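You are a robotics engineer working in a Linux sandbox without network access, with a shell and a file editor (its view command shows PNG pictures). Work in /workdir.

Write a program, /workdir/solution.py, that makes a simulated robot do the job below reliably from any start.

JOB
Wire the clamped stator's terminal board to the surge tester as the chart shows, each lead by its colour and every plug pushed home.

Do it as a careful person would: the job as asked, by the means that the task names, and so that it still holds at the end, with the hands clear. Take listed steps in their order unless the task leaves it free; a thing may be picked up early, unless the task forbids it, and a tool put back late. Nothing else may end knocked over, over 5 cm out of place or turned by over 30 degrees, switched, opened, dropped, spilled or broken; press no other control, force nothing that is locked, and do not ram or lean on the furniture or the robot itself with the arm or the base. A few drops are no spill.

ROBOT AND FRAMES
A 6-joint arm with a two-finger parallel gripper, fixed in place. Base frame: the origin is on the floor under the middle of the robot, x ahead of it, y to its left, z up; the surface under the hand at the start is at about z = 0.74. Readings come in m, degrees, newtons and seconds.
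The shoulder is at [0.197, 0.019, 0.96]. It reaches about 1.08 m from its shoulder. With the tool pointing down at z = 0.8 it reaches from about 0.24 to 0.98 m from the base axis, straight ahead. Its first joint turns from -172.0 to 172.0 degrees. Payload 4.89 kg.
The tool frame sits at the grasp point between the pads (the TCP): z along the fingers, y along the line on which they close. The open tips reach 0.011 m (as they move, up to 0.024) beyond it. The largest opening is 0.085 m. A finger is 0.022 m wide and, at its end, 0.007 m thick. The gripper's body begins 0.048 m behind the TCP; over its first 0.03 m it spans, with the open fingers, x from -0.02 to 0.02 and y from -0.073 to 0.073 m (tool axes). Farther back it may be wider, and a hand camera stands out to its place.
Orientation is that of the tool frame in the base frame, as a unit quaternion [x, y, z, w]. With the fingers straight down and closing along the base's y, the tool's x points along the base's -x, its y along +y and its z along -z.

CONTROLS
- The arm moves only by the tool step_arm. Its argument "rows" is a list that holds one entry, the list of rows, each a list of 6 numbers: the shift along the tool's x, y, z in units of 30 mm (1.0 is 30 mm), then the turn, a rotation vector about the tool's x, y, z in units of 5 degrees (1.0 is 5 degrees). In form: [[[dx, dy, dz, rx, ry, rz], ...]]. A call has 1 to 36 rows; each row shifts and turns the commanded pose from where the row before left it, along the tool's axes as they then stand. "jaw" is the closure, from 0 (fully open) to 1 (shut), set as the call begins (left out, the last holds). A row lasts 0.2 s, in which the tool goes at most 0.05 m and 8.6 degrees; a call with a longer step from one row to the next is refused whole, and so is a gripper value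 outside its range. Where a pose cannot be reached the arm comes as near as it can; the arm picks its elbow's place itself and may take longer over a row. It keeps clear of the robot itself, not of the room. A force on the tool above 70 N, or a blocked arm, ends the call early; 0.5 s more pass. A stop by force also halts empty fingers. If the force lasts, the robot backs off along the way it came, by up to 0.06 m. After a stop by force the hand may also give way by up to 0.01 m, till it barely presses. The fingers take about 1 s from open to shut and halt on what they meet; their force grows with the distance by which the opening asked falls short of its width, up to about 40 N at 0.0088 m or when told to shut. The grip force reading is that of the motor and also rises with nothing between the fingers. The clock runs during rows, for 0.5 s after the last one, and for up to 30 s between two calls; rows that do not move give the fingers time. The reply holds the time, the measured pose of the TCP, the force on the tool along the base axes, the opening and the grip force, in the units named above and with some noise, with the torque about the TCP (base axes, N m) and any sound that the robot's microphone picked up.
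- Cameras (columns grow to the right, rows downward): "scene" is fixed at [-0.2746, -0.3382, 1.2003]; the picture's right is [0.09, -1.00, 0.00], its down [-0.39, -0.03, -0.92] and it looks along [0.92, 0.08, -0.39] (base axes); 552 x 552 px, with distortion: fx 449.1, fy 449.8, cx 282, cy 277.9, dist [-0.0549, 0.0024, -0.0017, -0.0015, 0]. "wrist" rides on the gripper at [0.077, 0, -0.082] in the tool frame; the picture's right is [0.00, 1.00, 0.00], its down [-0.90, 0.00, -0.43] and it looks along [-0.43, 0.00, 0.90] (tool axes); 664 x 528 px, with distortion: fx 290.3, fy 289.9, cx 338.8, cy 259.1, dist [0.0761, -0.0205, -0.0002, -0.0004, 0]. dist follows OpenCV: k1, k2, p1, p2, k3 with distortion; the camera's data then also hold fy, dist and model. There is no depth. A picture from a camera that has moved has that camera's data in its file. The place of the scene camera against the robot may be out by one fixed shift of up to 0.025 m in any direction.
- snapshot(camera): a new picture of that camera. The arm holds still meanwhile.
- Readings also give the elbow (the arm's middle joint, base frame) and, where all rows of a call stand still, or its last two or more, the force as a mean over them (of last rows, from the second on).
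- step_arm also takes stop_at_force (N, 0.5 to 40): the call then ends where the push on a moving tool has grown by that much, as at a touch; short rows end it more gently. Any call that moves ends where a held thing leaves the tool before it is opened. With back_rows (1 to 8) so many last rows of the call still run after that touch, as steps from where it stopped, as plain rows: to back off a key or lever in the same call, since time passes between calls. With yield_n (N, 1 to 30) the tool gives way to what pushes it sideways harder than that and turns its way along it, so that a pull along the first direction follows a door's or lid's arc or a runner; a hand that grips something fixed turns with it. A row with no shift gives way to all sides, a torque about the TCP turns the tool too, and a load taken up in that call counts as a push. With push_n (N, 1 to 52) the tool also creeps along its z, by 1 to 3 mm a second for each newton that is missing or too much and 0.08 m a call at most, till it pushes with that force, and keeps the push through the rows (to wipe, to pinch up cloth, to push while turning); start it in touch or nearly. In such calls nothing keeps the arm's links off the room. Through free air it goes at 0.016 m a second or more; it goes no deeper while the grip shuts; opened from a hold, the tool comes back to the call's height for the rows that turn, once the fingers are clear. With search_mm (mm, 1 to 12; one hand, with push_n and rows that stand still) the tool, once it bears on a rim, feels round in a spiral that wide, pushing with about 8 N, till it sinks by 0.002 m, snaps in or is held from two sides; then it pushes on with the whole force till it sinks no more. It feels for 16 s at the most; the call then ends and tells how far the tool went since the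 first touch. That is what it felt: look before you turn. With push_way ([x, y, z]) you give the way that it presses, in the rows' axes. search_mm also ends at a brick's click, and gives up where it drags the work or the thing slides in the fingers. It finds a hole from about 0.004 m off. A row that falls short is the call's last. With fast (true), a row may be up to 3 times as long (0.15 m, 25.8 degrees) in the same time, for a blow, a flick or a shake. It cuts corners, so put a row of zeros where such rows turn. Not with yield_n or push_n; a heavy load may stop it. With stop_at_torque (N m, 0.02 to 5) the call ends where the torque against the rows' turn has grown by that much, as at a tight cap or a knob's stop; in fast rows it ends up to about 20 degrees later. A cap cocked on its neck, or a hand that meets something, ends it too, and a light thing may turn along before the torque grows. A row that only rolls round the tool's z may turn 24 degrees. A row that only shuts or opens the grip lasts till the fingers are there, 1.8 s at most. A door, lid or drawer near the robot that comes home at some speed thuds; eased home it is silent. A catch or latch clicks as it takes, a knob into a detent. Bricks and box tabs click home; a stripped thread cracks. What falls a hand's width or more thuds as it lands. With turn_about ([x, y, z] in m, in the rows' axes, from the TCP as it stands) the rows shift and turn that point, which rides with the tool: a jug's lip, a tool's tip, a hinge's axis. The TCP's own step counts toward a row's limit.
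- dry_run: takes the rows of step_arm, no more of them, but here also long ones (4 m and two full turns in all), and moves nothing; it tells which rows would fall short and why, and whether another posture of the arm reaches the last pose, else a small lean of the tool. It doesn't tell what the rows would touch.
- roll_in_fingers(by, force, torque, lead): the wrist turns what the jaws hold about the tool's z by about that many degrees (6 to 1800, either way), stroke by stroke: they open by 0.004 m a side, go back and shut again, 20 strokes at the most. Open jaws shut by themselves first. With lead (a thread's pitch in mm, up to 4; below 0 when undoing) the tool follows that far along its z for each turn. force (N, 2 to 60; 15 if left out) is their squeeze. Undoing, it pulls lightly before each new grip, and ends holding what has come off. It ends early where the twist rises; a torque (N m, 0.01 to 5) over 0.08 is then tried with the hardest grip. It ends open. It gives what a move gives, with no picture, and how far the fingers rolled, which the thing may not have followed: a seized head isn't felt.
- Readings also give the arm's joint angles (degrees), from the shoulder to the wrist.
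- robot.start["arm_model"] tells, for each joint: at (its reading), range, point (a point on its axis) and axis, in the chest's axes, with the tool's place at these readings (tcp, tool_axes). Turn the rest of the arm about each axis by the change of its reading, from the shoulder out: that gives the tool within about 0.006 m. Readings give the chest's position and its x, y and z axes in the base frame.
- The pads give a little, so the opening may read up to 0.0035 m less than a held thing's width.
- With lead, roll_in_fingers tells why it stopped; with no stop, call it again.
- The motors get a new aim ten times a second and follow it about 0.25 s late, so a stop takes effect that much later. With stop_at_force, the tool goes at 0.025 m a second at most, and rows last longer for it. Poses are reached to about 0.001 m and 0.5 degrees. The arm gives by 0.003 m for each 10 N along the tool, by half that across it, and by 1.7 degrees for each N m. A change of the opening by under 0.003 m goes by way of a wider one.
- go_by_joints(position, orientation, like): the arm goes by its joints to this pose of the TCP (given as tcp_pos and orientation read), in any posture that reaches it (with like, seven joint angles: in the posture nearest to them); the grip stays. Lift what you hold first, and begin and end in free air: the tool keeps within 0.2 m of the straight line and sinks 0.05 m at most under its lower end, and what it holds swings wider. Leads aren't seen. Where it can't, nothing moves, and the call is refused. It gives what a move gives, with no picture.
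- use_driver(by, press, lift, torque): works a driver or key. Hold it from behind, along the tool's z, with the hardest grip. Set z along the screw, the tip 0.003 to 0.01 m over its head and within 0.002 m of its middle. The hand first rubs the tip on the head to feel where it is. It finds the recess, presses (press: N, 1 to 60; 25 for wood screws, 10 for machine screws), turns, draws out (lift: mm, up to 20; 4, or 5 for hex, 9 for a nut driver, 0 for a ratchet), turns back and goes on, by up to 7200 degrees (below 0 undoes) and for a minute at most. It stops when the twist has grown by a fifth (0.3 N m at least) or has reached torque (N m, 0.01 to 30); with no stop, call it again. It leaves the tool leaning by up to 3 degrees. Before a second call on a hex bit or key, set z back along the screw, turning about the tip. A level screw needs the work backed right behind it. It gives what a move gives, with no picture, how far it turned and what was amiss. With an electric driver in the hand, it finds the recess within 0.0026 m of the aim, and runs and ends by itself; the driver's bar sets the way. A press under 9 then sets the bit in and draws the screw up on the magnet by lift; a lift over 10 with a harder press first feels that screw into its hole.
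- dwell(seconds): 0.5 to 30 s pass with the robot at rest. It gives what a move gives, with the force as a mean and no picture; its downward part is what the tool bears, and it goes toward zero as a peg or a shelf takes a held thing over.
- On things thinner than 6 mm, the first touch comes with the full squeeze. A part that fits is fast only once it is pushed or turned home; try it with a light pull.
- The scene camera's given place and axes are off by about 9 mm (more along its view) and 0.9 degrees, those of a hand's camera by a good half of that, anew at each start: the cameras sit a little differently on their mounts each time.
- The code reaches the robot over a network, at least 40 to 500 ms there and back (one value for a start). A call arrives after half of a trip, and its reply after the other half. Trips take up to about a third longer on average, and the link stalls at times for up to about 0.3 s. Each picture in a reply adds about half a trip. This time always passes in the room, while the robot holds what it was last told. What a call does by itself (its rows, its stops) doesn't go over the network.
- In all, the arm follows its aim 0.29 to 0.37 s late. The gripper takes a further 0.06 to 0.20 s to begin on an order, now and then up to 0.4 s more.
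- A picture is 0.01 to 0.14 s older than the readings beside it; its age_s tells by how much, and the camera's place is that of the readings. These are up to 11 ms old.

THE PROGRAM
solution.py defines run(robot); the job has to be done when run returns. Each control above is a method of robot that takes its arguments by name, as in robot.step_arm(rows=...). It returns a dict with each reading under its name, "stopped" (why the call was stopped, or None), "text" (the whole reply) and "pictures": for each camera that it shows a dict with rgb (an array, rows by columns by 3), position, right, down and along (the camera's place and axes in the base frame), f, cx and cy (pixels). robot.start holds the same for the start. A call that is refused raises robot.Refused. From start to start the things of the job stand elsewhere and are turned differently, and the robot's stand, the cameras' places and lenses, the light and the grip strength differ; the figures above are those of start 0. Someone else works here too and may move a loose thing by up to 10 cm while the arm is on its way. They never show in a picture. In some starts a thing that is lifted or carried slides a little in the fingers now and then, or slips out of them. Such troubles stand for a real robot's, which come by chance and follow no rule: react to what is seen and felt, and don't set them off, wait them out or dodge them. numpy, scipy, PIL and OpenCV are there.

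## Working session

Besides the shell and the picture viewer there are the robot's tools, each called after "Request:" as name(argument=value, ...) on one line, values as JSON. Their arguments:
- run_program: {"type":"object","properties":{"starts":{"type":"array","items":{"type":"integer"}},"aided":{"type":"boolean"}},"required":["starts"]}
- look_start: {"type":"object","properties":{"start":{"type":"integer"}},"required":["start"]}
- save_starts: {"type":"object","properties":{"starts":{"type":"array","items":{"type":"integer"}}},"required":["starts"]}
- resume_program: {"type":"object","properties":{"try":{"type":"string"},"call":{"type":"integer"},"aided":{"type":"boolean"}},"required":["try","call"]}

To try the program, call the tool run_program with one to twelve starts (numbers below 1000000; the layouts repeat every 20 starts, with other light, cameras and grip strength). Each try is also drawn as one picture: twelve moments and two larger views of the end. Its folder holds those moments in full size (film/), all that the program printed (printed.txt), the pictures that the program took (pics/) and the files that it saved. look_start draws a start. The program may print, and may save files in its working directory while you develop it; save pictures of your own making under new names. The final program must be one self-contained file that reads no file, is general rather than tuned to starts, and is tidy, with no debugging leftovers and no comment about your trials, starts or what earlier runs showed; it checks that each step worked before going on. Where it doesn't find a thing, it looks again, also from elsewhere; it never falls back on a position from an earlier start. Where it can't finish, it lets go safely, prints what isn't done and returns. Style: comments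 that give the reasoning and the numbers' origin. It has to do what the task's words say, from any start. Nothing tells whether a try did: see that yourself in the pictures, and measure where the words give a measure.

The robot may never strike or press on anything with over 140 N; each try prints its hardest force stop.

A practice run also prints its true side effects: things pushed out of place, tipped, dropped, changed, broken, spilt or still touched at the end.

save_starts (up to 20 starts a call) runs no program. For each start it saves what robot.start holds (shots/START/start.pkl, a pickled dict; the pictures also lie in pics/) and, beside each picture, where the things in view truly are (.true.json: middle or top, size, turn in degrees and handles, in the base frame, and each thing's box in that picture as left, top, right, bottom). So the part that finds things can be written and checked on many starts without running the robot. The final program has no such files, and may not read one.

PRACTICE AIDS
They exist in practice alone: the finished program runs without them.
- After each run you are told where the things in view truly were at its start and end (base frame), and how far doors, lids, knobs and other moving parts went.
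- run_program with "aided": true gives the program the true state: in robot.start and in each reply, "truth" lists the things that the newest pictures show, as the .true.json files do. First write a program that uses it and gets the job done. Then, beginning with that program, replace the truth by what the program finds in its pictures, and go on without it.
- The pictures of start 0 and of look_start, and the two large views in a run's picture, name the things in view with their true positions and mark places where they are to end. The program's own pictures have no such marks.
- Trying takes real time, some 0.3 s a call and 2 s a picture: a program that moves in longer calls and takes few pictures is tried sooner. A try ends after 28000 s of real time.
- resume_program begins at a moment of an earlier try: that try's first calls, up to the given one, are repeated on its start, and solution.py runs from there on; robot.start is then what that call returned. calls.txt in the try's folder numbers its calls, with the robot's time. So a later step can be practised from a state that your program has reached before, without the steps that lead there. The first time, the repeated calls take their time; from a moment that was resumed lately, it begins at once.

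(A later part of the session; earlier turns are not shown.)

```bash
cd /workdir && cat src/a_head.py src/b_arm.py
```

```text
from itertools import product

import numpy as np
import cv2
from scipy.optimize import least_squares, linear_sum_assignment
from scipy.spatial.transform import Rotation as Rot

UP = np.array([0.0, 0.0, 1.0])


def unit(v):
    v = np.asarray(v, float)
    return v / np.linalg.norm(v, axis=-1, keepdims=True)


def heading(angle):
    """Level unit vector at this angle (radians) from the base's x."""
    return np.array([np.cos(angle), np.sin(angle), 0.0])


def bearing(v):
    return np.arctan2(v[1], v[0])


def wrap(angle):
    return (angle + np.pi) % (2 * np.pi) - np.pi


class View:
    """One picture and its camera.  `mount` (shift, rotation vector; camera axes) corrects the given place."""

    def __init__(self, pic, mount=np.zeros(6)):
        self.rgb = pic["rgb"]
        # For finding edges: colour counts three times, so that a shadow's rim is not taken for a thing's.
        self.tones = cv2.GaussianBlur(self.rgb.astype(np.float32), (0, 0), 0.7)
        self.tones += 2 * (self.tones - self.tones.mean(2, keepdims=True))
        self.K = np.array([[pic["f"], 0, pic["cx"]], [0, pic.get("fy", pic["f"]), pic["cy"]], [0, 0, 1.0]])
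        self.dist = np.array(pic.get("dist", np.zeros(5)), float)
        self.given_pos = np.array(pic["position"], float)
        self.given_axes = Rot.from_matrix(np.array([pic["right"], pic["down"], pic["along"]], float).T).as_matrix()
        self.set_mount(mount)

    def set_mount(self, mount):
        self.pos = self.given_pos + self.given_axes @ mount[:3]
        self.axes = self.given_axes @ Rot.from_rotvec(mount[3:]).as_matrix()

    def project(self, points):
        """Pixels of base-frame points; those behind or far beside the lens land outside the picture."""
        q = (np.asarray(points, float) - self.pos) @ self.axes
        depth = np.maximum(q[..., 2], 1e-4)
        x, y = q[..., 0] / depth, q[..., 1] / depth
        k1, k2, p1, p2, k3 = self.dist
        r2 = np.minimum(x * x + y * y, 2.5)
        gain = 1 + r2 * (k1 + r2 * (k2 + r2 * k3))
        xd = x * gain + 2 * p1 * x * y + p2 * (r2 + 2 * x * x)
        yd = y * gain + p1 * (r2 + 2 * y * y) + 2 * p2 * x * y
        uv = np.stack([self.K[0, 0] * xd + self.K[0, 2], self.K[1, 1] * yd + self.K[1, 2]], -1)
        return np.where((q[..., 2:] > 1e-3) & (x * x + y * y < 2.5)[..., None], uv, -1000.0)

    def rays(self, pixels):
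        n = cv2.undistortPoints(np.array(pixels, float).reshape(-1, 1, 2), self.K, self.dist).reshape(-1, 2)
        return unit(np.c_[n, np.ones(len(n))] @ self.axes.T)

    def on_plane(self, pixels, z):
        r = self.rays(pixels)
        return self.pos + r * ((z - self.pos[2]) / r[:, 2])[:, None]

    def inside(self, uv, margin=2):
        h, w = self.rgb.shape[:2]
        return (uv[..., 0] > margin) & (uv[..., 0] < w - 1 - margin) & (uv[..., 1] > margin) & (uv[..., 1] < h - 1 - margin)


def sample(image, uv):
    """Bilinear values of an image at pixels of any array shape."""
    flat = np.asarray(uv, np.float32).reshape(-1, 2)
    n = len(flat)
    block = np.zeros((-(-n // 1024) * 1024, 2), np.float32)   # remap takes at most 32767 a side
    block[:n] = flat
    out = cv2.remap(image, block.reshape(-1, 1024, 2), None, cv2.INTER_LINEAR, borderMode=cv2.BORDER_REPLICATE)
    return out.reshape((-1,) + image.shape[2:])[:n].reshape(np.shape(uv)[:-1] + image.shape[2:])

# ---------------------------------------------------------------- the arm

class Trouble(Exception):
    """A step did not work; the text says what was seen or felt."""


def tool_axes(yaw, tilt, roll):
    """Tool axes (columns) with the fingers leaning out along `yaw` by `tilt` from straight down (radians).

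    With roll 0 the hand camera hangs below the leaning hand, with roll pi it rides on top."""
    return (Rot.from_euler("ZY", [yaw, np.pi - tilt]) * Rot.from_euler("z", roll)).as_matrix()


class Kinematics:
    """The arm's joints in closed form, with link sizes from robot.start["arm_model"].

    The elbow is always up; the wrist has two postures.  Turned over (`sense` -1), its housings stand above a hand
    that leans outward, well clear of the bench.  The plain posture (`sense` 1) reaches up to 0.2 m farther."""

    def __init__(self, start, sense):
        self.sense = sense
        model = start["arm_model"]
        point, axis = np.array(model["point"]), np.array(model["axis"])
        side = axis[1]
        self.base = point[0] + np.array(start["chest position"])
        self.upper, self.fore = (np.linalg.norm(np.cross(v, side)) for v in (point[3] - point[1], point[4] - point[3]))
        self.offset = (point[5] - point[0]) @ side
        self.wrist = (point[5] - point[6]) @ axis[5]
        self.tool = (np.array(model["tcp"]) - point[5]) @ axis[6]
        # 3 degrees off every end stop; the elbow stays bent, but not so far that the hand meets the upper arm,
        # and the wrist stays off its singular pose.
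        self.limits = np.radians(np.array(model["range"])[[0, 1, 3, 4, 5, 6]] + [3, -3])
        self.limits[0, 1] = np.radians(90)
        self.limits[2] = np.radians([12, 137])
        self.limits[4] = np.sort(np.radians([20, 160]) * sense)

    def joints(self, pos, R):
        """Joint angles for many poses at once; nan where a pose is out of reach."""
        pos, R = np.atleast_2d(pos), np.reshape(R, (-1, 3, 3))
        z = R[:, :, 2]
        d = pos - self.tool * z - self.base
        with np.errstate(invalid="ignore"):
            q1 = np.arctan2(d[:, 1], d[:, 0]) - np.arcsin(self.offset / np.hypot(d[:, 0], d[:, 1]))
            out = np.c_[np.cos(q1), np.sin(q1), 0 * q1]
            side = np.cross(UP, out)
            link = unit(np.cross(z, side))
            pitch = np.arctan2(-link[:, 2], (link * out).sum(1)) + np.pi * (self.sense < 0)
            link *= self.sense
            q5 = wrap(np.arctan2(-(z * side).sum(1), (z * np.cross(side, link)).sum(1)) + np.pi / 2)
            q6 = np.arctan2((R[:, :, 1] * link).sum(1), -(R[:, :, 0] * link).sum(1))
            d = d - self.wrist * link
            a, b = (d * out).sum(1), d[:, 2]
            q3 = np.arccos((a * a + b * b - self.upper ** 2 - self.fore ** 2) / (2 * self.upper * self.fore))
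            q2 = np.arctan2(a, b) - np.arctan2(self.fore * np.sin(q3), self.upper + self.fore * np.cos(q3))
        return np.c_[q1, q2, q3, q2 + q3 - pitch, q5, q6]

    @staticmethod
    def mast(q):
        """The first joint's least angle at which the upper arm stays off the mast behind the shoulder, by dry runs."""
        return np.interp(q[:, 1], np.radians([30, 40, 50, 60]), np.radians([-107, -113, -126, -145]))

    def within(self, q):
        return ((q > self.limits[:, 0]) & (q < self.limits[:, 1])).all(-1) & (q[:, 0] > self.mast(q))

    def forward(self, q):
        """Tool places, tool axes and points along the forearm and wrist for rows of joint angles."""
        q1, q2, q3, q4, q5, q6 = np.atleast_2d(q).T[:, :, None]
        out = np.c_[np.cos(q1), np.sin(q1), 0 * q1]
        side = np.cross(UP, out)
        elbow = self.base + self.upper * (out * np.sin(q2) + UP * np.cos(q2))
        first = elbow + self.fore * (out * np.sin(q2 + q3) + UP * np.cos(q2 + q3))
        link = out * np.cos(q2 + q3 - q4) - UP * np.sin(q2 + q3 - q4)
        second = first + self.offset * side + self.wrist * link
        z = np.cross(side, link) * np.sin(q5) + side * np.cos(q5)
        x = -link * np.cos(q6) - np.cross(z, link) * np.sin(q6)
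        links = np.stack([(elbow + first) / 2, first, first + self.offset * side, second], 1)
        return second + self.tool * z, np.stack([x, np.cross(z, x), z], 2), links


def hand_balls(opening):
    """The hand as balls (x, y, z, radius) in the tool frame, from the gripper's data and its outline in the scene picture."""
    half = opening / 2
    balls = [(0, 0, z, 0.039) for z in (-0.125, -0.16, -0.2)] + [(0.083, 0, -0.096, 0.021), (0, 0, -0.068, 0.02)]
    for s in (-1, 1):
        balls += [(x, s * (half + 0.0035), z, 0.0035) for x in (-0.0075, 0.0075) for z in (0.0205, 0.005)]
        balls += [(x, s * (half + 0.014), -0.018, 0.009) for x in (-0.006, 0.006)]
        balls += [(0, s * (half * 0.6 + 0.032), -0.042, 0.016), (0, s * 0.052, -0.075, 0.018), (0, s * 0.025, -0.075, 0.02)]
        balls += [(-0.045, s * 0.008, z, 0.013) for z in (-0.095, -0.115)]
    return np.array(balls)


def hand_in_picture(view, pose, opening):
    """Mask of the pixels that the fingers and the palm cover."""
    mask = np.zeros(view.rgb.shape[:2], np.uint8)
    half = opening / 2
    tip = 0.0245 - 0.0135 * (opening / 0.085) ** 2
    # Boxes (x, y from, y to, z from, z to) round the pad, the finger's links and the palm.
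    for x, y0, y1, z0, z1 in ((0.012, half - 0.0005, half + 0.009, tip - 0.04, tip + 0.001),
                              (0.010, half + 0.005, half + 0.020, tip - 0.045, tip - 0.014),
                              (0.019, half + 0.001, half + 0.028, -0.07, tip - 0.040),
                              (0.019, 0.5 * half - 0.003, 0.075, -0.07, tip - 0.056),
                              (0.015, -0.001, 0.075, -0.07, -0.052)):
        for s in (-1, 1):
            corners = np.array([(a, s * b, c) for a in (-x, x) for b in np.linspace(y0, y1, 5) for c in np.linspace(z0, z1, 5)])
            uv = view.project(pose[0] + corners @ pose[1].T)
            cv2.fillConvexPoly(mask, cv2.convexHull(uv[uv[:, 0] > -999].astype(np.int32)), 255)
    return mask


def moved(pose, shift):
    return pose[0] + shift, pose[1]


def between(a, b):
    """Poses at most 1 cm and 3 degrees apart on the straight way from pose a to pose b."""
    turn = Rot.from_matrix(a[1].T @ b[1]).as_rotvec()
    n = int(max(np.linalg.norm(b[0] - a[0]) / 0.01, np.linalg.norm(turn) / np.radians(3))) + 1
    return [(a[0] + (b[0] - a[0]) * f, a[1] @ Rot.from_rotvec(turn * f).as_matrix()) for f in np.arange(1, n + 1) / n]


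def through(*poses):
    return [pose for a, b in zip(poses, poses[1:]) for pose in between(a, b)]


class Arm:
    """Moves the tool along paths of poses (place, axes) and keeps the newest reading."""

    def __init__(self, robot):
        self.robot = robot
        self.postures = [Kinematics(robot.start, sense) for sense in (-1, 1)]
        self.kin = self.postures[int(robot.start["joint angles"][5] > 0)]
        self.mount = np.zeros(6)
        self.sounds = ""
        self.take(robot.start)
        self.aim = self.pose

    def take(self, reading):
        self.reading = reading
        self.pose = (np.array(reading["tcp_pos"], float), Rot.from_quat(reading["orientation"]).as_matrix())
        self.width = reading["width"]
        self.force = np.array(reading.get("mean force", reading["wrist_force"]), float)

    def call(self, control, **arguments):
        try:
            reply = control(**arguments)
        except self.robot.Refused as refusal:
            raise Trouble(f"a move was refused: {refusal}")
        self.sounds += str(reply.get("heard", ""))
        return reply

    def heard(self, sound):
        """How often this sound has been heard so far.  A plug goes home with a "snap" and comes out with a "pop"."""
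        return self.sounds.count(sound)

    def look(self):
        view = View(self.call(self.robot.snapshot, camera="wrist")["pictures"]["wrist"], self.mount)
        view.hand = hand_in_picture(view, self.pose, self.width)
        return view

    def send(self, rows, **options):
        """Returns whether the rows ran to their end."""
        self.take(self.call(self.robot.step_arm, rows=[[[float(v) for v in row] for row in rows]], **options))
        return not self.reading["stopped"] and "out of reach" not in self.reading["text"]

    def follow(self, path, step=0.042, settle=1, opening=None, **options):
        """Run through the poses, `step` metres a row.  Returns whether the arm got to the end."""
        path = [self.aim] + list(path)
        places = np.array([p for p, _ in path])
        turns = Rot.from_matrix(np.array([R for _, R in path]))
        effort = np.maximum(np.linalg.norm(np.diff(places, axis=0), axis=1) / step,
                            (turns[:-1].inv() * turns[1:]).magnitude() / np.radians(8))
        marks = np.r_[0, np.cumsum(effort + 1e-9)]
        # A short last row lets the lagging arm catch up.
        stops = np.linspace(0, marks[-1], int(np.ceil(marks[-1])) + 1)[1:]
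        if len(stops) > 2:
            stops = np.r_[stops[:-1], marks[-1] - 0.3, marks[-1]]
        rows, (here, axes) = [], self.aim
        for stop in stops:
            k = min(np.searchsorted(marks, stop), len(marks) - 1) - 1
            f = (stop - marks[k]) / (marks[k + 1] - marks[k])
            place = places[k] + (places[k + 1] - places[k]) * f
            new = (turns[k] * Rot.from_rotvec((turns[k].inv() * turns[k + 1]).as_rotvec() * f)).as_matrix()
            rows.append(np.r_[axes.T @ (place - here) / 0.03, np.degrees(Rot.from_matrix(axes.T @ new).as_rotvec()) / 5])
            here, axes = place, new
        rows += [np.zeros(6)] * settle
        if opening is not None:
            options["jaw"] = 1 - opening / 0.085
        for part in np.array_split(rows, -(-len(rows) // 36)):
            if not self.send(part, **options):
                self.aim = self.pose
                return False
        self.aim = path[-1]
        return True

    def go(self, place, axes=None, **options):
        return self.follow(between(self.aim, (place, self.aim[1] if axes is None else axes)), **options)

    def trim(self):
        """At rest in free air, take the measured pose as the one that the next rows start from."""
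        self.aim = self.pose

    def grip(self, opening):
        self.send([np.zeros(6)], jaw=1 - opening / 0.085)

    def go_by_joints(self, place, axes, kin):
        like = np.insert(np.degrees(kin.joints(place, axes)[0]), 2, 0)
        self.take(self.call(self.robot.go_by_joints, position=place.tolist(), orientation=Rot.from_matrix(axes).as_quat().tolist(),
                            like=like.tolist()))
        self.aim, self.kin = self.pose, self.postures[int(self.reading["joint angles"][5] > 0)]
```

```bash
cd /workdir && cat src/w_job.py
```

```text
# ---------------------------------------------------------------- getting about and looking

CAMERA = np.array([0.077, 0.0, -0.082])
SIGHT = unit([-0.24, 0.0, 0.97])   # in tool axes: the middle of that part of the picture which the fingers leave free
LOOPS = np.array([(-0.22, 0.10, -0.18, 0.18, 0.15)])   # the box round the panels in which wired leads hang


class Sight:
    """What one look down at the table shows: plugs, things that may be plugs, and the cables."""

    def __init__(self, view, bench, middle, loose):
        """`loose` tells how many plugs of each colour there are to find."""
        top = TopView(view, bench, RADIUS, middle, 0.33)
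        self.plugs, self.doubtful = [], []
        for colour, count in loose.items():
            sure, doubtful = top.plugs(colour)
            self.plugs += sure[:count]
            self.doubtful += doubtful if len(sure) < count else []
        self.eye, self.cables = view.pos, TopView(view, bench, 0.002, middle, 0.33)

    def others(self, plug):
        return [p for p in self.plugs + self.doubtful if p is not plug]


class Scout:
    """Moves the empty hand round the bench and looks."""

    def __init__(self, robot):
        self.robot, self.arm = robot, Arm(robot)
        self.base = self.arm.kin.base
        self.bench = None
        self.standing = {}    # socket: colour of the plug that is home in it
        self.last_seen = {}   # colour: where a loose plug of it was seen last
        self.side = 1         # of the panels, left or right, on which the hand worked last
        self.phantoms = []    # places at which a closer look showed no plug

    def sockets_with(self, colour):
        return [socket for socket, c in self.standing.items() if c == colour]

    def open_colours(self):
        return [colour for colour in COLOURS if len(self.sockets_with(colour)) < 2]

    def obstacles(self, half=0.008, top=BODY + BOOT + 0.003, but=None):
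        """The fixed things and a box round every standing plug."""
        feet = self.bench.local(self.bench.sockets[[socket for socket in self.standing if socket != but]])
        return np.vstack([self.bench.boxes] + [(u - half, u + half, v - half, v + half, h + top) for u, v, h in feet])

    def with_arches(self):
        """The fixed things and the space in which the springy cables of standing plugs arch, up to 0.16 m high."""
        if not self.bench:
            return None
        v = self.bench.local(self.bench.sockets[list(self.standing)])[:, 1]
        return np.vstack([self.bench.boxes] + [(-0.12, 0.06, x - 0.06, x + 0.06, 0.16) for x in v])

    def clearance(self, path, opening, kin=None, boxes=None):
        """For each pose the gap between hand or arm and the things on the bench; -1 where the arm cannot take the pose."""
        kin = kin or self.arm.kin
        places, axes = np.array([p for p, _ in path]), np.array([R for _, R in path])
        q = kin.joints(places, axes)
        good = kin.within(q)
        gaps = np.where(good, 1.0, -1.0)
        if self.bench is not None and good.any():
            balls = hand_balls(opening)
            points = np.concatenate([places[good, None] + np.einsum("nij,kj->nki", axes[good], balls[:, :3]), kin.forward(q[good])[2]], 1)
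            radii = np.r_[balls[:, 3], 0.065, 0.08, 0.075, 0.065]   # the hand, then the forearm and the wrist's housings
            # The finger tips may come right down to the table, so they are not held against it.
            over_table = points[..., 2] - self.bench.table + np.where(radii < 0.005, 0.03, 0)
            gaps[good] = (np.minimum(self.bench.room(points, self.obstacles() if boxes is None else boxes), over_table) - radii).min(1)
        return gaps

    def passable(self, path, opening, gap, kin=None):
        """Whether the arm can run through all the poses, keeping this gap and with no joint passing its end stop."""
        q = (kin or self.arm.kin).joints(np.array([p for p, _ in path]), np.array([R for _, R in path]))
        return np.abs(np.diff(q, axis=0)).max(initial=0) < 0.5 and self.clearance(path, opening, kin).min() > gap

    def among_loops(self, path):
        return (self.clearance(path, 0.06, boxes=LOOPS) < 0) & bool(self.standing)

    def move(self, path, wary=False, settle=1, **options):
        """Follow a path.  Among the wired leads, stop at a pull of 5 N, since 9 N on a cable would draw its plug."""
        inside = np.flatnonzero(self.among_loops(path) | wary)
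        first, last = (inside[0], inside[-1] + 1) if len(inside) else (0, 0)
        parts = [(part, guard) for part, guard in ((path[:first], {}), (path[first:last], {"stop_at_force": 5}), (path[last:], {})) if part]
        return all(self.arm.follow(part, settle=settle * (part is parts[-1][0]), **options, **guard) for part, guard in parts)

    def swing(self, a, b):
        """Poses from a to b with every joint turning evenly, which keeps them all within their ranges."""
        kin = self.arm.kin
        qa, qb = kin.joints(*a)[0], kin.joints(*b)[0]
        if np.isnan(qa + qb).any():
            return between(a, b)
        q = np.linspace(qa, qb, int(np.abs(qb - qa).max() / np.radians(2)) + 3)[1:-1]
        q[:, 0] = np.maximum(q[:, 0], kin.mast(q) + 0.02)
        return list(zip(*kin.forward(q)[:2])) + [b]

    def raised(self, pose, z):
        """The pose lifted towards height z, drawn in or out from the shoulder as far as the arm's reach asks."""
        inward = heading(bearing(self.base - pose[0]))
        for share in (1, 0.7, 0.4):
            for back in sorted(np.arange(-0.1, 0.2, 0.01), key=abs):
                lifted = (pose[0] + UP * share * max(z - pose[0][2], 0) + inward * back, pose[1])
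                if self.clearance([lifted], 0.03)[0] > 0 and self.passable(between(pose, lifted), 0.03, -0.01):
                    return lifted
        return pose

    def rise(self):
        """Lift the hand out from among the wired leads."""
        arm = self.arm
        for pull, turn in ((4, 180), (4, 90), (4, -90), (5, 0), (6, 180), (8, 90), (12, -90), (20, 0)):
            if not self.among_loops([arm.aim])[0] or arm.follow(between(arm.aim, self.raised(arm.aim, self.bench.table + 0.22)), stop_at_force=pull):
                return
            note("hooked", arm.force, self.bench.local(arm.pose[0]))
            # Give the cable slack and step out from under it, first away from the side on which the camera stands out.
            low = moved(arm.aim, -0.025 * UP)
            path = through(arm.aim, low, moved(low, 0.07 * heading(bearing(arm.aim[1][:, 0]) + np.radians(turn))))
            free = np.argmax(np.r_[self.clearance(path, arm.width) < 0.002, True])
            if free:
                arm.follow(path[:free], stop_at_force=3)
        raise Trouble("the hand is caught in a cable")

    def travel(self, goal, kin=None, opening=None, settle=2):
        """Take the empty hand to a pose, over the top of the leads that stand in the sockets."""
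        arm = self.arm
        self.rise()
        if kin not in (None, arm.kin):
            self.change_posture(kin, bearing(goal[0] - self.base))
        table = self.bench.table if self.bench else 0.74
        ways = []
        for height in (0.17, 0.23, 0.30, 0.37):
            a, b = self.raised(arm.aim, table + height), self.raised(goal, table + height)
            over = self.swing(a, b)
            gap = min(min(p[2] for p, _ in over) - table - 0.12, self.clearance(over, 0.085, boxes=self.with_arches()).min())
            ways.append((min(gap, 0.02) if self.among_loops(over).any() else gap, between(arm.aim, a) + over + between(b, goal)))
            if ways[-1][0] > 0.02:
                break
        arrived = self.move(max(ways, key=lambda way: way[0])[1], opening=opening, settle=settle)
        if not arrived and not arm.reading["stopped"]:
            # The arm would not take some pose on that way; high over the bench it can find a way of its own.
            arm.go(*self.raised(arm.aim, table + 0.4))
            arm.go_by_joints(*self.raised(goal, table + 0.4), arm.kin)
            arrived = self.move(between(arm.aim, goal), opening=opening, settle=settle)
        if not arrived:
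            raise Trouble(f"the arm was stopped on its way: {arm.reading['stopped'] or 'out of reach'}")
        arm.trim()

    def change_posture(self, kin, towards):
        """The wrist is turned over high above the table and near the base, where nothing stands."""
        towards = np.clip(towards, -1.2, 1.2)
        place = np.r_[self.base[:2], 1.13] + 0.45 * heading(towards)
        if self.bench:
            self.travel((place, tool_axes(towards, 0.5, np.pi - self.arm.kin.sense * 0.9)), settle=0)
        self.arm.go_by_joints(place, tool_axes(towards, 0.5, np.pi - kin.sense * 0.9 if kin.sense > 0 else np.pi), kin)
        if self.arm.kin is not kin:
            raise Trouble("the wrist did not turn over")

    def viewpoint(self, target, distance, yaw=None, lean=0.25, roll=0.0):
        """The free pose nearest to one that looks at the target along `yaw`, `lean` from straight down."""
        yaw = bearing(target - self.base) if yaw is None else yaw
        poses, costs = [], []
        for farther in (0, 0.06, 0.12):
            for turn in np.radians([0, -15, 15, -30, 30, -50, 50, -75, 75, -110, 110]):
                for more in np.radians(np.arange(-24, 50, 6)):
                    sight = heading(yaw + turn) * np.sin(lean + more) - UP * np.cos(lean + more)
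                    axes = Rot.from_rotvec(sight * roll).as_matrix() @ tool_axes(yaw + turn, lean + more + np.arcsin(-SIGHT[0]), np.pi)
                    poses.append((target - sight * (distance + farther) - axes @ CAMERA, axes))
                    costs.append(abs(more) + 0.4 * abs(turn) + 6 * farther)
        costs = np.where((self.clearance(poses, 0.085) > 0.03) & ~self.among_loops(poses), costs, np.inf)
        if np.isinf(costs.min()):
            raise Trouble("no pose to look from")
        return poses[costs.argmin()]

    def look_at(self, target, distance, **how):
        self.travel(self.viewpoint(target, distance, **how), opening=0.085)
        return self.arm.look()

    def survey(self):
        """Find both panels, then fit them and the hand camera's mount to views from several sides."""
        start, base, z = self.robot.start, self.base, 0.74 + PANEL_HEIGHT
        guesses = []
        for name in ("scene", "wrist"):
            boards, testers = find_panels(View(start["pictures"][name]), z, base)
            pair = side_by_side(boards, testers)
            if pair:
                guesses.insert(0, (pair[0][:3] + pair[1][:3]) / 2)
            guesses += [b[:3] for b in boards[:1]]
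        own = bearing(self.arm.pose[0] - base)
        sweep = [np.r_[base[:2], z] + 0.55 * heading(np.clip(own + a, -1.5, 1.5)) for a in (0, 0.6, -0.6, 1.2, -1.2, 1.8)]
        self.change_posture(self.arm.postures[0], bearing((guesses + sweep)[0] - base))
        for guess in guesses[:1] + sweep:
            view = self.look_at(guess, 0.40)
            panels = side_by_side(*find_panels(view, z, base))
            if panels:
                break
        else:
            raise Trouble("the terminal board and the tester were not found")
        self.bench = bench = Bench(panels)
        views = [view]
        for v, distance, turn, lean, roll in ((0.03, 0.24, -0.5, 0.3, -0.9), (-0.03, 0.24, 0.5, 0.3, 0.9), (0, 0.22, 0, 0.75, 0)):
            views.append(self.look_at(bench.at(0, v, PANEL_HEIGHT), distance, yaw=bench.yaw + turn, lean=lean, roll=roll))
        for reach in (0.006, 0.003, 0.002):
            sightings = [(view, p, i, ring_centre(view, point, reach))
                         for view in views for p in (0, 1) for i, point in enumerate(grid_points(panels[p]))]
            sightings = [s for s in sightings if s[3] is not None]
            self.arm.mount, panels, miss = calibrate(sightings, panels)
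        self.bench = Bench(panels)
        note("survey", len(sightings), miss, self.arm.mount, panels)
        return views

    def colours_of_sockets(self, views):
        """The lead's colour for each of the twelve sockets, from the chart.  The tester's own rings tell which group is its."""
        bench = self.bench
        circle = 0.008 * np.array([heading(a) for a in np.linspace(0, 2 * np.pi, 24)])
        rings = np.array([np.median(sample(view.rgb, view.project(bench.sockets[6:, None] + circle)), axis=1) for view in views])
        # Glare only adds light, so each ring is taken from the view in which it is darkest but one.
        rings = name_colours(rings[np.argsort(rings.sum(2), axis=0)[1], np.arange(6)])[0]
        for distance, turn, lean in ((0.38, 0, 0.9), (0.33, 0.3, 1.0), (0.43, -0.3, 0.8), (0.30, 0, 0.8)):
            groups = read_chart(self.look_at(bench.at(0.28, 0, 0.12), distance, yaw=bench.yaw + turn, lean=lean), bench)
            if groups:
                return groups[1] + groups[0] if groups[0] == rings != groups[1] else groups[0] + groups[1]
        raise Trouble("the chart could not be read")

    def overview(self, target, distance=0.37, turn=0.0):
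        """Look down at the table."""
        loose = {colour: 2 - len(self.sockets_with(colour)) for colour in self.open_colours()}
        sight = Sight(self.look_at(target, distance, yaw=self.bench.yaw + turn), self.bench, target, loose)
        sight.plugs = [p for p in sight.plugs if p.quality > 0.9 or all(p.gap(place) > 0.01 for place in self.phantoms)]
        self.last_seen.update({plug.colour: plug.face for plug in sorted(sight.plugs, key=lambda p: p.quality)})
        return sight

    def find(self, colours):
        """A sight that shows a loose plug of one of these colours, or None."""
        bench = self.bench
        hints = bench.local([self.last_seen.get(colour, bench.origin) for colour in colours])[:, :2]
        # The leads lie beside the panels, but may have been drawn to the front.  One side is finished before the other.
        places = [(u, v * side) for u, v in ((0.05, 0.33), (-0.1, 0.15), (-0.1, 0.45)) for side in (1, -1)]
        places.sort(key=lambda p: np.linalg.norm(hints - p, axis=1).min() + 0.1 * (p[0] < 0) + 0.15 * (p[1] * self.side < 0))
        looks = [(bench.at(*p), 0.37, 0.0) for p in places] + [(bench.at(*p), 0.3, -0.6 * np.sign(p[1])) for p in places[:3]]
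        closer = 3
        while looks:
            sight = self.overview(*looks.pop(0))
            if any(p.colour in colours for p in sight.plugs):
                return sight
            for rough in [p for p in sight.doubtful if p.colour in colours][:min(closer, 1)]:
                closer -= 1
                looks.insert(0, (rough.middle, 0.25, 0.0))
        return None
```

```bash
cd /workdir && cat src/x_hands.py
```

```text
# ---------------------------------------------------------------- taking a plug and pushing it home

PAD_CORNER = np.array([-0.011, 0.0, 0.024])   # the corner of a nearly shut pad that is lowest in a leaning hand
ROUND_PLUG = 0.024   # opening that clears a plug by 4.5 mm a side, too little to gather a cable in with it
LOOK_UP = 0.05       # height over a grasp from which the plug is seen between the fingers
THICK, THIN = (0.0125, 0.0162), (0.0006, 0.0055)   # what the shut fingers read on a plug's body, and on a pin or a cable


def plug_in_hand(slant):
    """Face and way, in tool axes, of a plug taken from the table at this angle between its pin and the fingers.

    The pads' corner reaches 6.5 mm below the plug's axis, 1 mm short of the table."""
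    way = np.array([np.sin(slant), 0, np.cos(slant)])
    above = np.array([np.cos(slant), 0, -np.sin(slant)])
    return PAD_CORNER + 0.0065 * above + (0.0065 * (np.tan(slant) - 1 / np.tan(slant)) / 2 + HOLD) * way, way


def grasp_pose(plug, slant):
    axes = tool_axes(bearing(plug.way), np.pi / 2 - slant + np.arcsin(plug.way[2]), np.pi)
    return plug.face - axes @ plug_in_hand(slant)[0], axes


def upright_pose(point, held, yaw):
    """The pose in which the held plug points straight down with its face at `point`, the fingers leaning out along `yaw`."""
    face, way = held
    axes = tool_axes(yaw, np.arctan2(way[0], way[2]), 0)
    axes = Rot.from_rotvec(np.cross(axes @ way, -UP)).as_matrix() @ axes
    return point - axes @ face, axes


def at_height(pose, z):
    return np.r_[pose[0][:2], z], pose[1]


def fingers_fit(pose, opening, others):
    """Whether the fingers' ends, which are 3.5 mm thick to either side of these points, stay 1 mm off other plugs."""
    points = pose[0] + np.array([(x, s * (opening / 2 + 0.0035), z) for s in (-1, 1) for x in (-0.009, 0, 0.009)
                                 for z in (0.021, 0.012, 0.003)]) @ pose[1].T
    return all(other.gap(points).min() > 0.0045 for other in others)


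class Hands(Scout):
    """Takes plugs from the table and puts them into sockets."""

    def __init__(self, robot):
        super().__init__(robot)
        self.gripped = None   # the widths that the fingers read for as long as they hold what they were closed on
        self.wary = False     # whether the lead at hand has given trouble, so that it is carried slowly
        self.pops = 0         # how many of the pops heard are accounted for
        self.spots = []       # where something has been gripped or laid since the last plug went home

    def worn(self, points, radius):
        """How often each of these places has been tried in vain."""
        return sum((np.linalg.norm(points - spot, axis=-1) < radius for spot in self.spots), np.zeros(np.shape(points)[:-1]))

    def turning_path(self, start, goal, face, corners, kin, gap):
        """Poses that take a held plug's face through corners (u, v, h) while the hand turns over, or None."""
        roll = np.sign((kin.joints(*goal) - kin.joints(*start))[0, 5])
        if np.isnan(roll):
            return None
        a, b = (Rot.from_matrix(pose[1]).as_euler("ZYZ") for pose in (start, goal))
        turn = np.array([wrap(b[0] - a[0]), b[1] - a[1], roll * ((roll * (b[2] - a[2])) % (2 * np.pi))])
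        first, last = (self.bench.local(pose[0] + pose[1] @ face) for pose in (start, goal))
        corners = np.array([first, *corners, last])
        marks = np.r_[0, np.cumsum(np.linalg.norm(np.diff(corners, axis=0), axis=1) + 1e-6)]
        along = np.linspace(0, marks[-1], max(70, int(marks[-1] / 0.01)))
        points = self.bench.origin + np.array([np.interp(along, marks, c) for c in corners.T]).T @ self.bench.frame
        # High up the hand leans out farther, since the wrist would meet its end stop.
        high = ramp(points[:, 2] - self.bench.table, 0.22, 0.52)[:, None] * [0, -1, 0]
        for lean, (begin, end) in product((0.6, 0.25) if high.any() else (0,), ((0.15, 0.85), (0.4, 1.0), (0.0, 0.5), (0.65, 1.0))):
            share = ramp((along - marks[1]) / (marks[-1] - marks[1]), begin, end)
            axes = Rot.from_euler("ZYZ", a + share[:, None] * turn + lean * high).as_matrix()
            path = list(zip(points - axes @ face, axes))
            if self.passable(path, 0.015, gap, kin):
                return path
        return None

    def carry_path(self, start, held, socket, yaw, kin, gap):
        """Poses that take a held plug to above a socket and turn it upright, or None.

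        The way leads over the table in front of the panels, so that the cable trails there and not over the
        sockets, and high enough to pass over the other leads."""
        point = self.bench.sockets[socket]
        u, v, h = self.bench.local(start[0] + start[1] @ held[0])
        for high in (0.18, 0.155, 0.13) if len(self.standing) > 1 else (0.13,):
            goal = upright_pose(point + UP * (high - PANEL_HEIGHT), held, yaw)
            for lane, rise in ((-0.10, 0.06), (-0.10, 0.12), (-0.13, 0.06), (-0.05, 0.12)):
                corners = [(u, v, max(rise, h)), (min(lane, u), np.clip(v, -0.25, 0.25), high), (lane, self.bench.local(point)[1], high)]
                path = self.turning_path(start, goal, held[0], corners, kin, gap)
                if path:
                    return path
        return None

    def insertion_yaws(self, held, socket, kin):
        """The directions of the fingers with which a plug so held can go into the socket, with their gaps to other leads."""
        yaws = self.bench.yaw + np.radians(np.arange(-90, 91, 10))
        home = [upright_pose(self.bench.sockets[socket] - UP * 0.002, held, yaw) for yaw in yaws]
        boxes = self.obstacles(but=socket)
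        good = self.clearance(home, ROUND_PLUG, kin, boxes) > 0.001
        for shift in (lambda axes: UP * 0.09, lambda axes: axes[:, 2] * -0.07):
            good &= self.clearance([moved(pose, shift(pose[1])) for pose in home], ROUND_PLUG, kin, boxes) > 0
        # A standing plug's cable arches up to 7 cm over the panel.
        return yaws[good], self.clearance(home, ROUND_PLUG, kin, self.obstacles(0.02, 0.07, socket))[good]

    def plan(self, plug, others, socket, postures=None):
        """The best way to take this plug and put it in: (posture, slant, yaw at the socket), or None."""
        bench = self.bench
        mates = self.sockets_with(plug.colour)
        side = np.sign(((bench.sockets[mates[0]] if mates else plug.face) - bench.sockets[socket]) @ bench.left)
        options = []
        for kin in postures or self.arm.postures:
            for slant in np.radians([30, 35, 40, 45]):
                grasp, held = grasp_pose(plug, slant), plug_in_hand(slant)
                if (self.clearance([grasp, moved(grasp, UP * LOOK_UP)], ROUND_PLUG, kin).min() < 0.003
                        or not fingers_fit(grasp, ROUND_PLUG, others)):
                    continue
                for yaw, gap in zip(*self.insertion_yaws(held, socket, kin)):
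                    roll = np.sign((kin.joints(*upright_pose(bench.sockets[socket], held, yaw)) - kin.joints(*grasp))[0, 5])
                    # The cable ends up on the side to which the hand rolls; a hand turned that way lets it fall to the front.
                    cost = (abs(yaw - bench.yaw - roll * 0.9) + 0.8 * (roll != side) + 3 * abs(slant - np.radians(32))
                            + 25 * max(-gap, 0) + 0.4 * (kin is not self.arm.kin) + 0.3 * (kin.sense > 0))
                    options.append((cost, kin, slant, yaw))
        for _, kin, slant, yaw in sorted(options, key=lambda o: o[0])[:20]:
            if self.carry_path(grasp_pose(plug, slant), plug_in_hand(slant), socket, yaw, kin, 0.002):
                return kin, slant, yaw
        return None

    def reach(self, goal):
        """Go gently to a pose in two legs; the second makes up for what the joints' friction left over in the first."""
        arm = self.arm
        short = moved(goal, unit(arm.aim[0] - goal[0]) * 0.012)
        if arm.go(*short, step=0.02, settle=2, stop_at_force=7):
            arm.go(goal[0] + short[0] - arm.pose[0], goal[1], step=0.004, settle=2, stop_at_force=7)
        # A finger that stands on a cable stays 4 mm high, which still gives a grip.
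        if arm.pose[0][2] - goal[0][2] > 0.005:
            raise Trouble("the fingers did not get down beside the plug")

    def close(self, widths):
        self.arm.grip(0)
        self.arm.trim()
        self.gripped = widths
        note("grip", self.arm.width, self.arm.force)
        if not widths[0] < self.arm.width < widths[1]:
            self.gripped = None
            raise Trouble(f"the fingers closed to {self.arm.width * 1000:.1f} mm, not on what they were meant for alone")

    def holding(self):
        return self.gripped is not None and self.arm.width > self.gripped[0]

    def let_go(self):
        self.gripped = None
        if self.arm.width < 0.02:
            self.arm.grip(ROUND_PLUG)
        self.arm.trim()
        self.move(between(self.arm.aim, self.raised(self.arm.aim, self.arm.aim[0][2] + 0.05)), step=0.02, settle=0)

    def grip_plug(self, plug, kin, pose_for, opening=ROUND_PLUG):
        """Look at a lying plug once more from just above and close the fingers on it.  Returns the plug as gripped."""
        arm = self.arm
        self.travel(moved(pose_for(plug), UP * LOOK_UP), kin, opening=ROUND_PLUG)
        near = fit_lying(arm.look(), plug)
        note("near", near.quality, (near.face - plug.face) * 1000, near.way[2])
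        if near.quality < 0.6:
            raise Trouble("the plug is not where it was seen")
        if self.clearance([pose_for(near)], opening)[0] < 0:
            raise Trouble("there is no room for the hand at the plug")
        if opening != ROUND_PLUG:
            arm.grip(opening)
        self.reach(pose_for(near))
        self.close(THICK if opening == ROUND_PLUG else THIN)
        return near

    def carry(self, path, step=0.03, settle=2, wary=False):
        arrived = self.move(path, wary, settle, step=step) if wary else self.arm.follow(path, step, settle)
        if not self.holding():
            raise Trouble("the plug slipped out of the fingers")
        if not arrived:
            raise Trouble(f"the hand was stopped on its way: {self.arm.reading['stopped'] or 'out of reach'}")

    def connect(self, plug, sight, socket):
        """Take a plug as it lies and put it into its socket.  Returns whether there was a way to."""
        plan = self.plan(plug, sight.others(plug), socket)
        if plan:
            kin, slant, yaw = plan
            note("plan", kin.sense, np.degrees(slant), np.degrees(yaw - self.bench.yaw), self.bench.local(plug.face))
            self.spots.append(plug.middle)
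            self.deliver(self.grip_plug(plug, kin, lambda p: grasp_pose(p, slant)), socket, yaw)
        return bool(plan)

    def deliver(self, plug, socket, yaw):
        """Take the plug just gripped to its socket and push it home.  If it will not go in, it goes back to the table."""
        arm = self.arm
        place, axes = arm.pose
        held = (plug.face - place) @ axes * [1, 0, 1], unit(plug.way @ axes * [1, 0, 1])
        path = self.carry_path(arm.aim, held, socket, yaw, arm.kin, -0.004)
        if not path:
            raise Trouble("there is no way from here to the socket")
        try:
            self.carry(path, wary=self.wary or self.among_loops(path[:1])[0])
            self.seat(held, socket, yaw)
        except Trouble:
            if self.holding():
                self.go_back(path)
            raise
        self.standing[socket] = plug.colour
        self.withdraw()

    def go_back(self, path):
        """Take the held plug back along a path to just above its start.  Returns whether nothing held it up."""
        arm = self.arm
        k = np.argmin([np.linalg.norm((p - arm.pose[0]) * [1, 1, 0.3]) + 0.1 * np.linalg.norm(R - arm.pose[1]) for p, R in path])
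        back = through(arm.aim, at_height(arm.aim, max(path[k][0][2], arm.aim[0][2])), path[k])
        return arm.follow(back + [pose for pose in path[k::-1] if pose[0][2] > path[0][0][2] + 0.025], stop_at_force=12)

    def set_down(self):
        """Lower what the hand holds till it touches, so that it does not fall when the fingers open."""
        arm = self.arm
        lowest = (arm.aim[0] + np.array([PAD_CORNER, PAD_CORNER * [-1, 1, 1]]) @ arm.aim[1].T)[:, 2].min()
        if lowest > self.bench.table + 0.005:
            arm.go(*moved(arm.aim, UP * (self.bench.table + 0.002 - lowest)), step=0.004, stop_at_force=3)

    def measure_hold(self, held):
        """The plug's place in the fingers, seen against two backgrounds."""
        arm = self.arm
        sights = [(arm.look(), arm.pose)]
        self.carry([moved(arm.aim, -0.015 * UP - 0.02 * self.bench.away)])
        sights.append((arm.look(), arm.pose))
        face, way = plug_between_fingers(sights, held)
        turn = np.arctan2(way[0], way[2]) - np.arctan2(held[1][0], held[1][2])
        slide = (face - way * HOLD - held[0] + held[1] * HOLD) @ way
        note("held", *held, np.degrees(turn), slide * 1000, face[1] * 1000)
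        # The pictures may be out by 5 degrees and 2 mm; within that, the grasp itself tells more.
        if abs(turn) < np.radians(6):
            face, way = held[0] * [1, 0, 1] + [0, face[1], 0] + held[1] * slide * (abs(slide) > 0.002), held[1]
        return face, way

    def seat(self, held, socket, yaw):
        """From above its socket, push the held plug home until it snaps."""
        arm, point = self.arm, self.bench.sockets[socket]
        above, tried = arm.aim[0][2], []
        for attempt in range(4):
            held = self.measure_hold(held)
            yaws = [y for y in self.insertion_yaws(held, socket, arm.kin)[0]
                    if self.passable(between(arm.aim, upright_pose(point + UP * 0.09, held, y)), 0.015, 0)]
            if not yaws or not 0.25 < held[1][0] < 0.75:
                raise Trouble("the plug has slid in the fingers")
            yaw = min(yaws, key=lambda y: abs(y - yaw) + sum(abs(y - t) < 0.3 for t in tried))
            tried.append(yaw)
            home = upright_pose(point, held, yaw)
            self.carry(between(arm.aim, at_height(home, arm.aim[0][2])), settle=0)
            # The hand may come down on another lead's arch, which gives way to a firmer push.
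            if arm.go(*moved(home, UP * (PIN + 0.008)), step=0.02, settle=2, stop_at_force=9 + 4 * attempt):
                snaps = arm.heard("snap")
                for stroke in (2 * attempt, 2 * attempt + 1, None):
                    home = self.find_mouth(home)
                    if home and self.push_home(home, snaps):
                        return
                    if not home or stroke is None:
                        break
                    self.rake(home, stroke)
            arm.trim()
            self.carry([moved(arm.aim, UP * 0.03)], step=0.01, settle=0)
            self.carry(between(arm.aim, at_height(arm.aim, above)), wary=True)
        raise Trouble("the plug did not go into its socket")

    def find_mouth(self, home):
        """Dab the pin on the panel till it sinks in.  Returns `home` moved to where it did, or None.

        Sliding the pin about under a push would turn the plug in the fingers.  Each dab goes to where the mouth
        most likely is: the aim is out by some 1.7 mm along the fingers and 1 mm across, now and then by more."""
        def taken(offsets):
            return ramp(np.linalg.norm(offsets[..., :2], axis=-1), 0.0016, 0.0008)

        arm, ahead = self.arm, heading(bearing(home[1][:, 2]))
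        along, across = (m.ravel() * 0.0005 for m in np.mgrid[-16:17, -8:9])
        spots = along[:, None] * ahead + across[:, None] * np.cross(UP, ahead)
        belief = (1 + ((along / 0.0017) ** 2 + (across / 0.001) ** 2) / 4) ** -3
        lag = (arm.aim[0] - arm.pose[0]) * [1, 1, 0]   # what the joints' friction has left over
        for _ in range(18):
            spot = spots[(taken(spots[:, None] - spots) @ belief).argmax()]
            over = moved(home, spot + lag + UP * (PIN + 0.004))
            arm.follow([at_height(arm.aim, over[0][2]), over, at_height(over, home[0][2] + 0.005)], step=0.003, settle=2, stop_at_force=6)
            off = arm.pose[0] - home[0]
            note("in", spot * 1000, off * 1000, arm.force)
            if not self.holding():
                return None
            # On the panel the pin leaves the plug 12.5 to 16 mm high.
            if off[2] < 0.0105:
                return moved(home, off * [1, 1, 0])
            belief *= 1 - 0.9 * taken(spots - off)
            lag += 0.5 * (spot - off) * [1, 1, 0]
        return None

    def push_home(self, home, snaps):
        """Press the plug down; returns whether there have been more snaps than `snaps`.

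        The detent takes 12 to 17 N and the arm gives 3 mm for 10 N; from about 22 N on the plug slides in the fingers."""
        arm = self.arm
        for depth in (0.0065, 0.009, 0.0115):
            arm.go(*at_height(arm.aim, home[0][2] - depth), step=0.002, settle=3)
            note("home", (arm.pose[0] - home[0]) * 1000, arm.force, arm.heard("snap") - snaps)
            if arm.force[2] > (12 if arm.heard("snap") > snaps else 21) or arm.reading["stopped"]:
                break
        return arm.heard("snap") > snaps

    def rake(self, home, stroke):
        """Draw the pin out and use it to push aside a cable that has got under the plug."""
        arm, bench = self.arm, self.bench
        # The plug's face has stopped on a 4 mm cable, so this much higher the pin's tip is 1 mm over the panel.
        centre = at_height(home, arm.pose[0][2] + 0.0142)
        arm.go(*at_height(arm.aim, centre[0][2] + 0.002), step=0.004, settle=2)
        note("rake", stroke, arm.force)
        angles = bench.yaw + np.arange(16) * np.pi / 8
        steps = np.arange(0.003, 0.064, 0.003)
        free = [np.argmax(np.r_[self.clearance([moved(centre, heading(a) * s) for s in steps], 0.015) < 0.003, True]) * 0.003 for a in angles]

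        def spot(angle, distance, up=0.0):
            room = np.interp(angle, angles, free, period=2 * np.pi)
            return moved(centre, heading(angle) * min(distance, room) + UP * up)

        # Ever wider spirals take turns with straight strokes to each side.
        if stroke % 2 == 0:
            path = [spot(2 * np.pi * t, (0.02 + 0.008 * stroke) * min(t, 1)) for t in np.linspace(0, 2, 97)]
        else:
            angle = bench.yaw + {1: np.pi, 3: 0, 5: np.pi / 2, 7: -np.pi / 2}[stroke]
            path = [spot(0, 0, 0.02), spot(angle + np.pi, 0.016, 0.02), spot(angle + np.pi, 0.016), spot(angle, 0.06)]
        arm.follow(path, step=0.008, settle=0, stop_at_force=8)
        arm.follow(through(arm.aim, moved(arm.aim, UP * 0.003), moved(centre, UP * 0.003)), step=0.008, settle=2, stop_at_force=8)

    def withdraw(self):
        """Take the push off a standing plug, open, and leave along the fingers and then upward."""
        arm = self.arm
        self.gripped = None
        arm.go(*arm.pose, settle=0)
        arm.grip(ROUND_PLUG)
        arm.trim()
        arm.go(arm.aim[0] - arm.aim[1][:, 2] * 0.06, step=0.02, stop_at_force=4)
        self.rise()

    def reach_standing(self, home, kin):
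        """Set the open fingers round a plug that stands in its socket, coming along them."""
        self.travel(moved(home, home[1][:, 2] * -0.07), kin, opening=ROUND_PLUG)
        self.reach(home)
```

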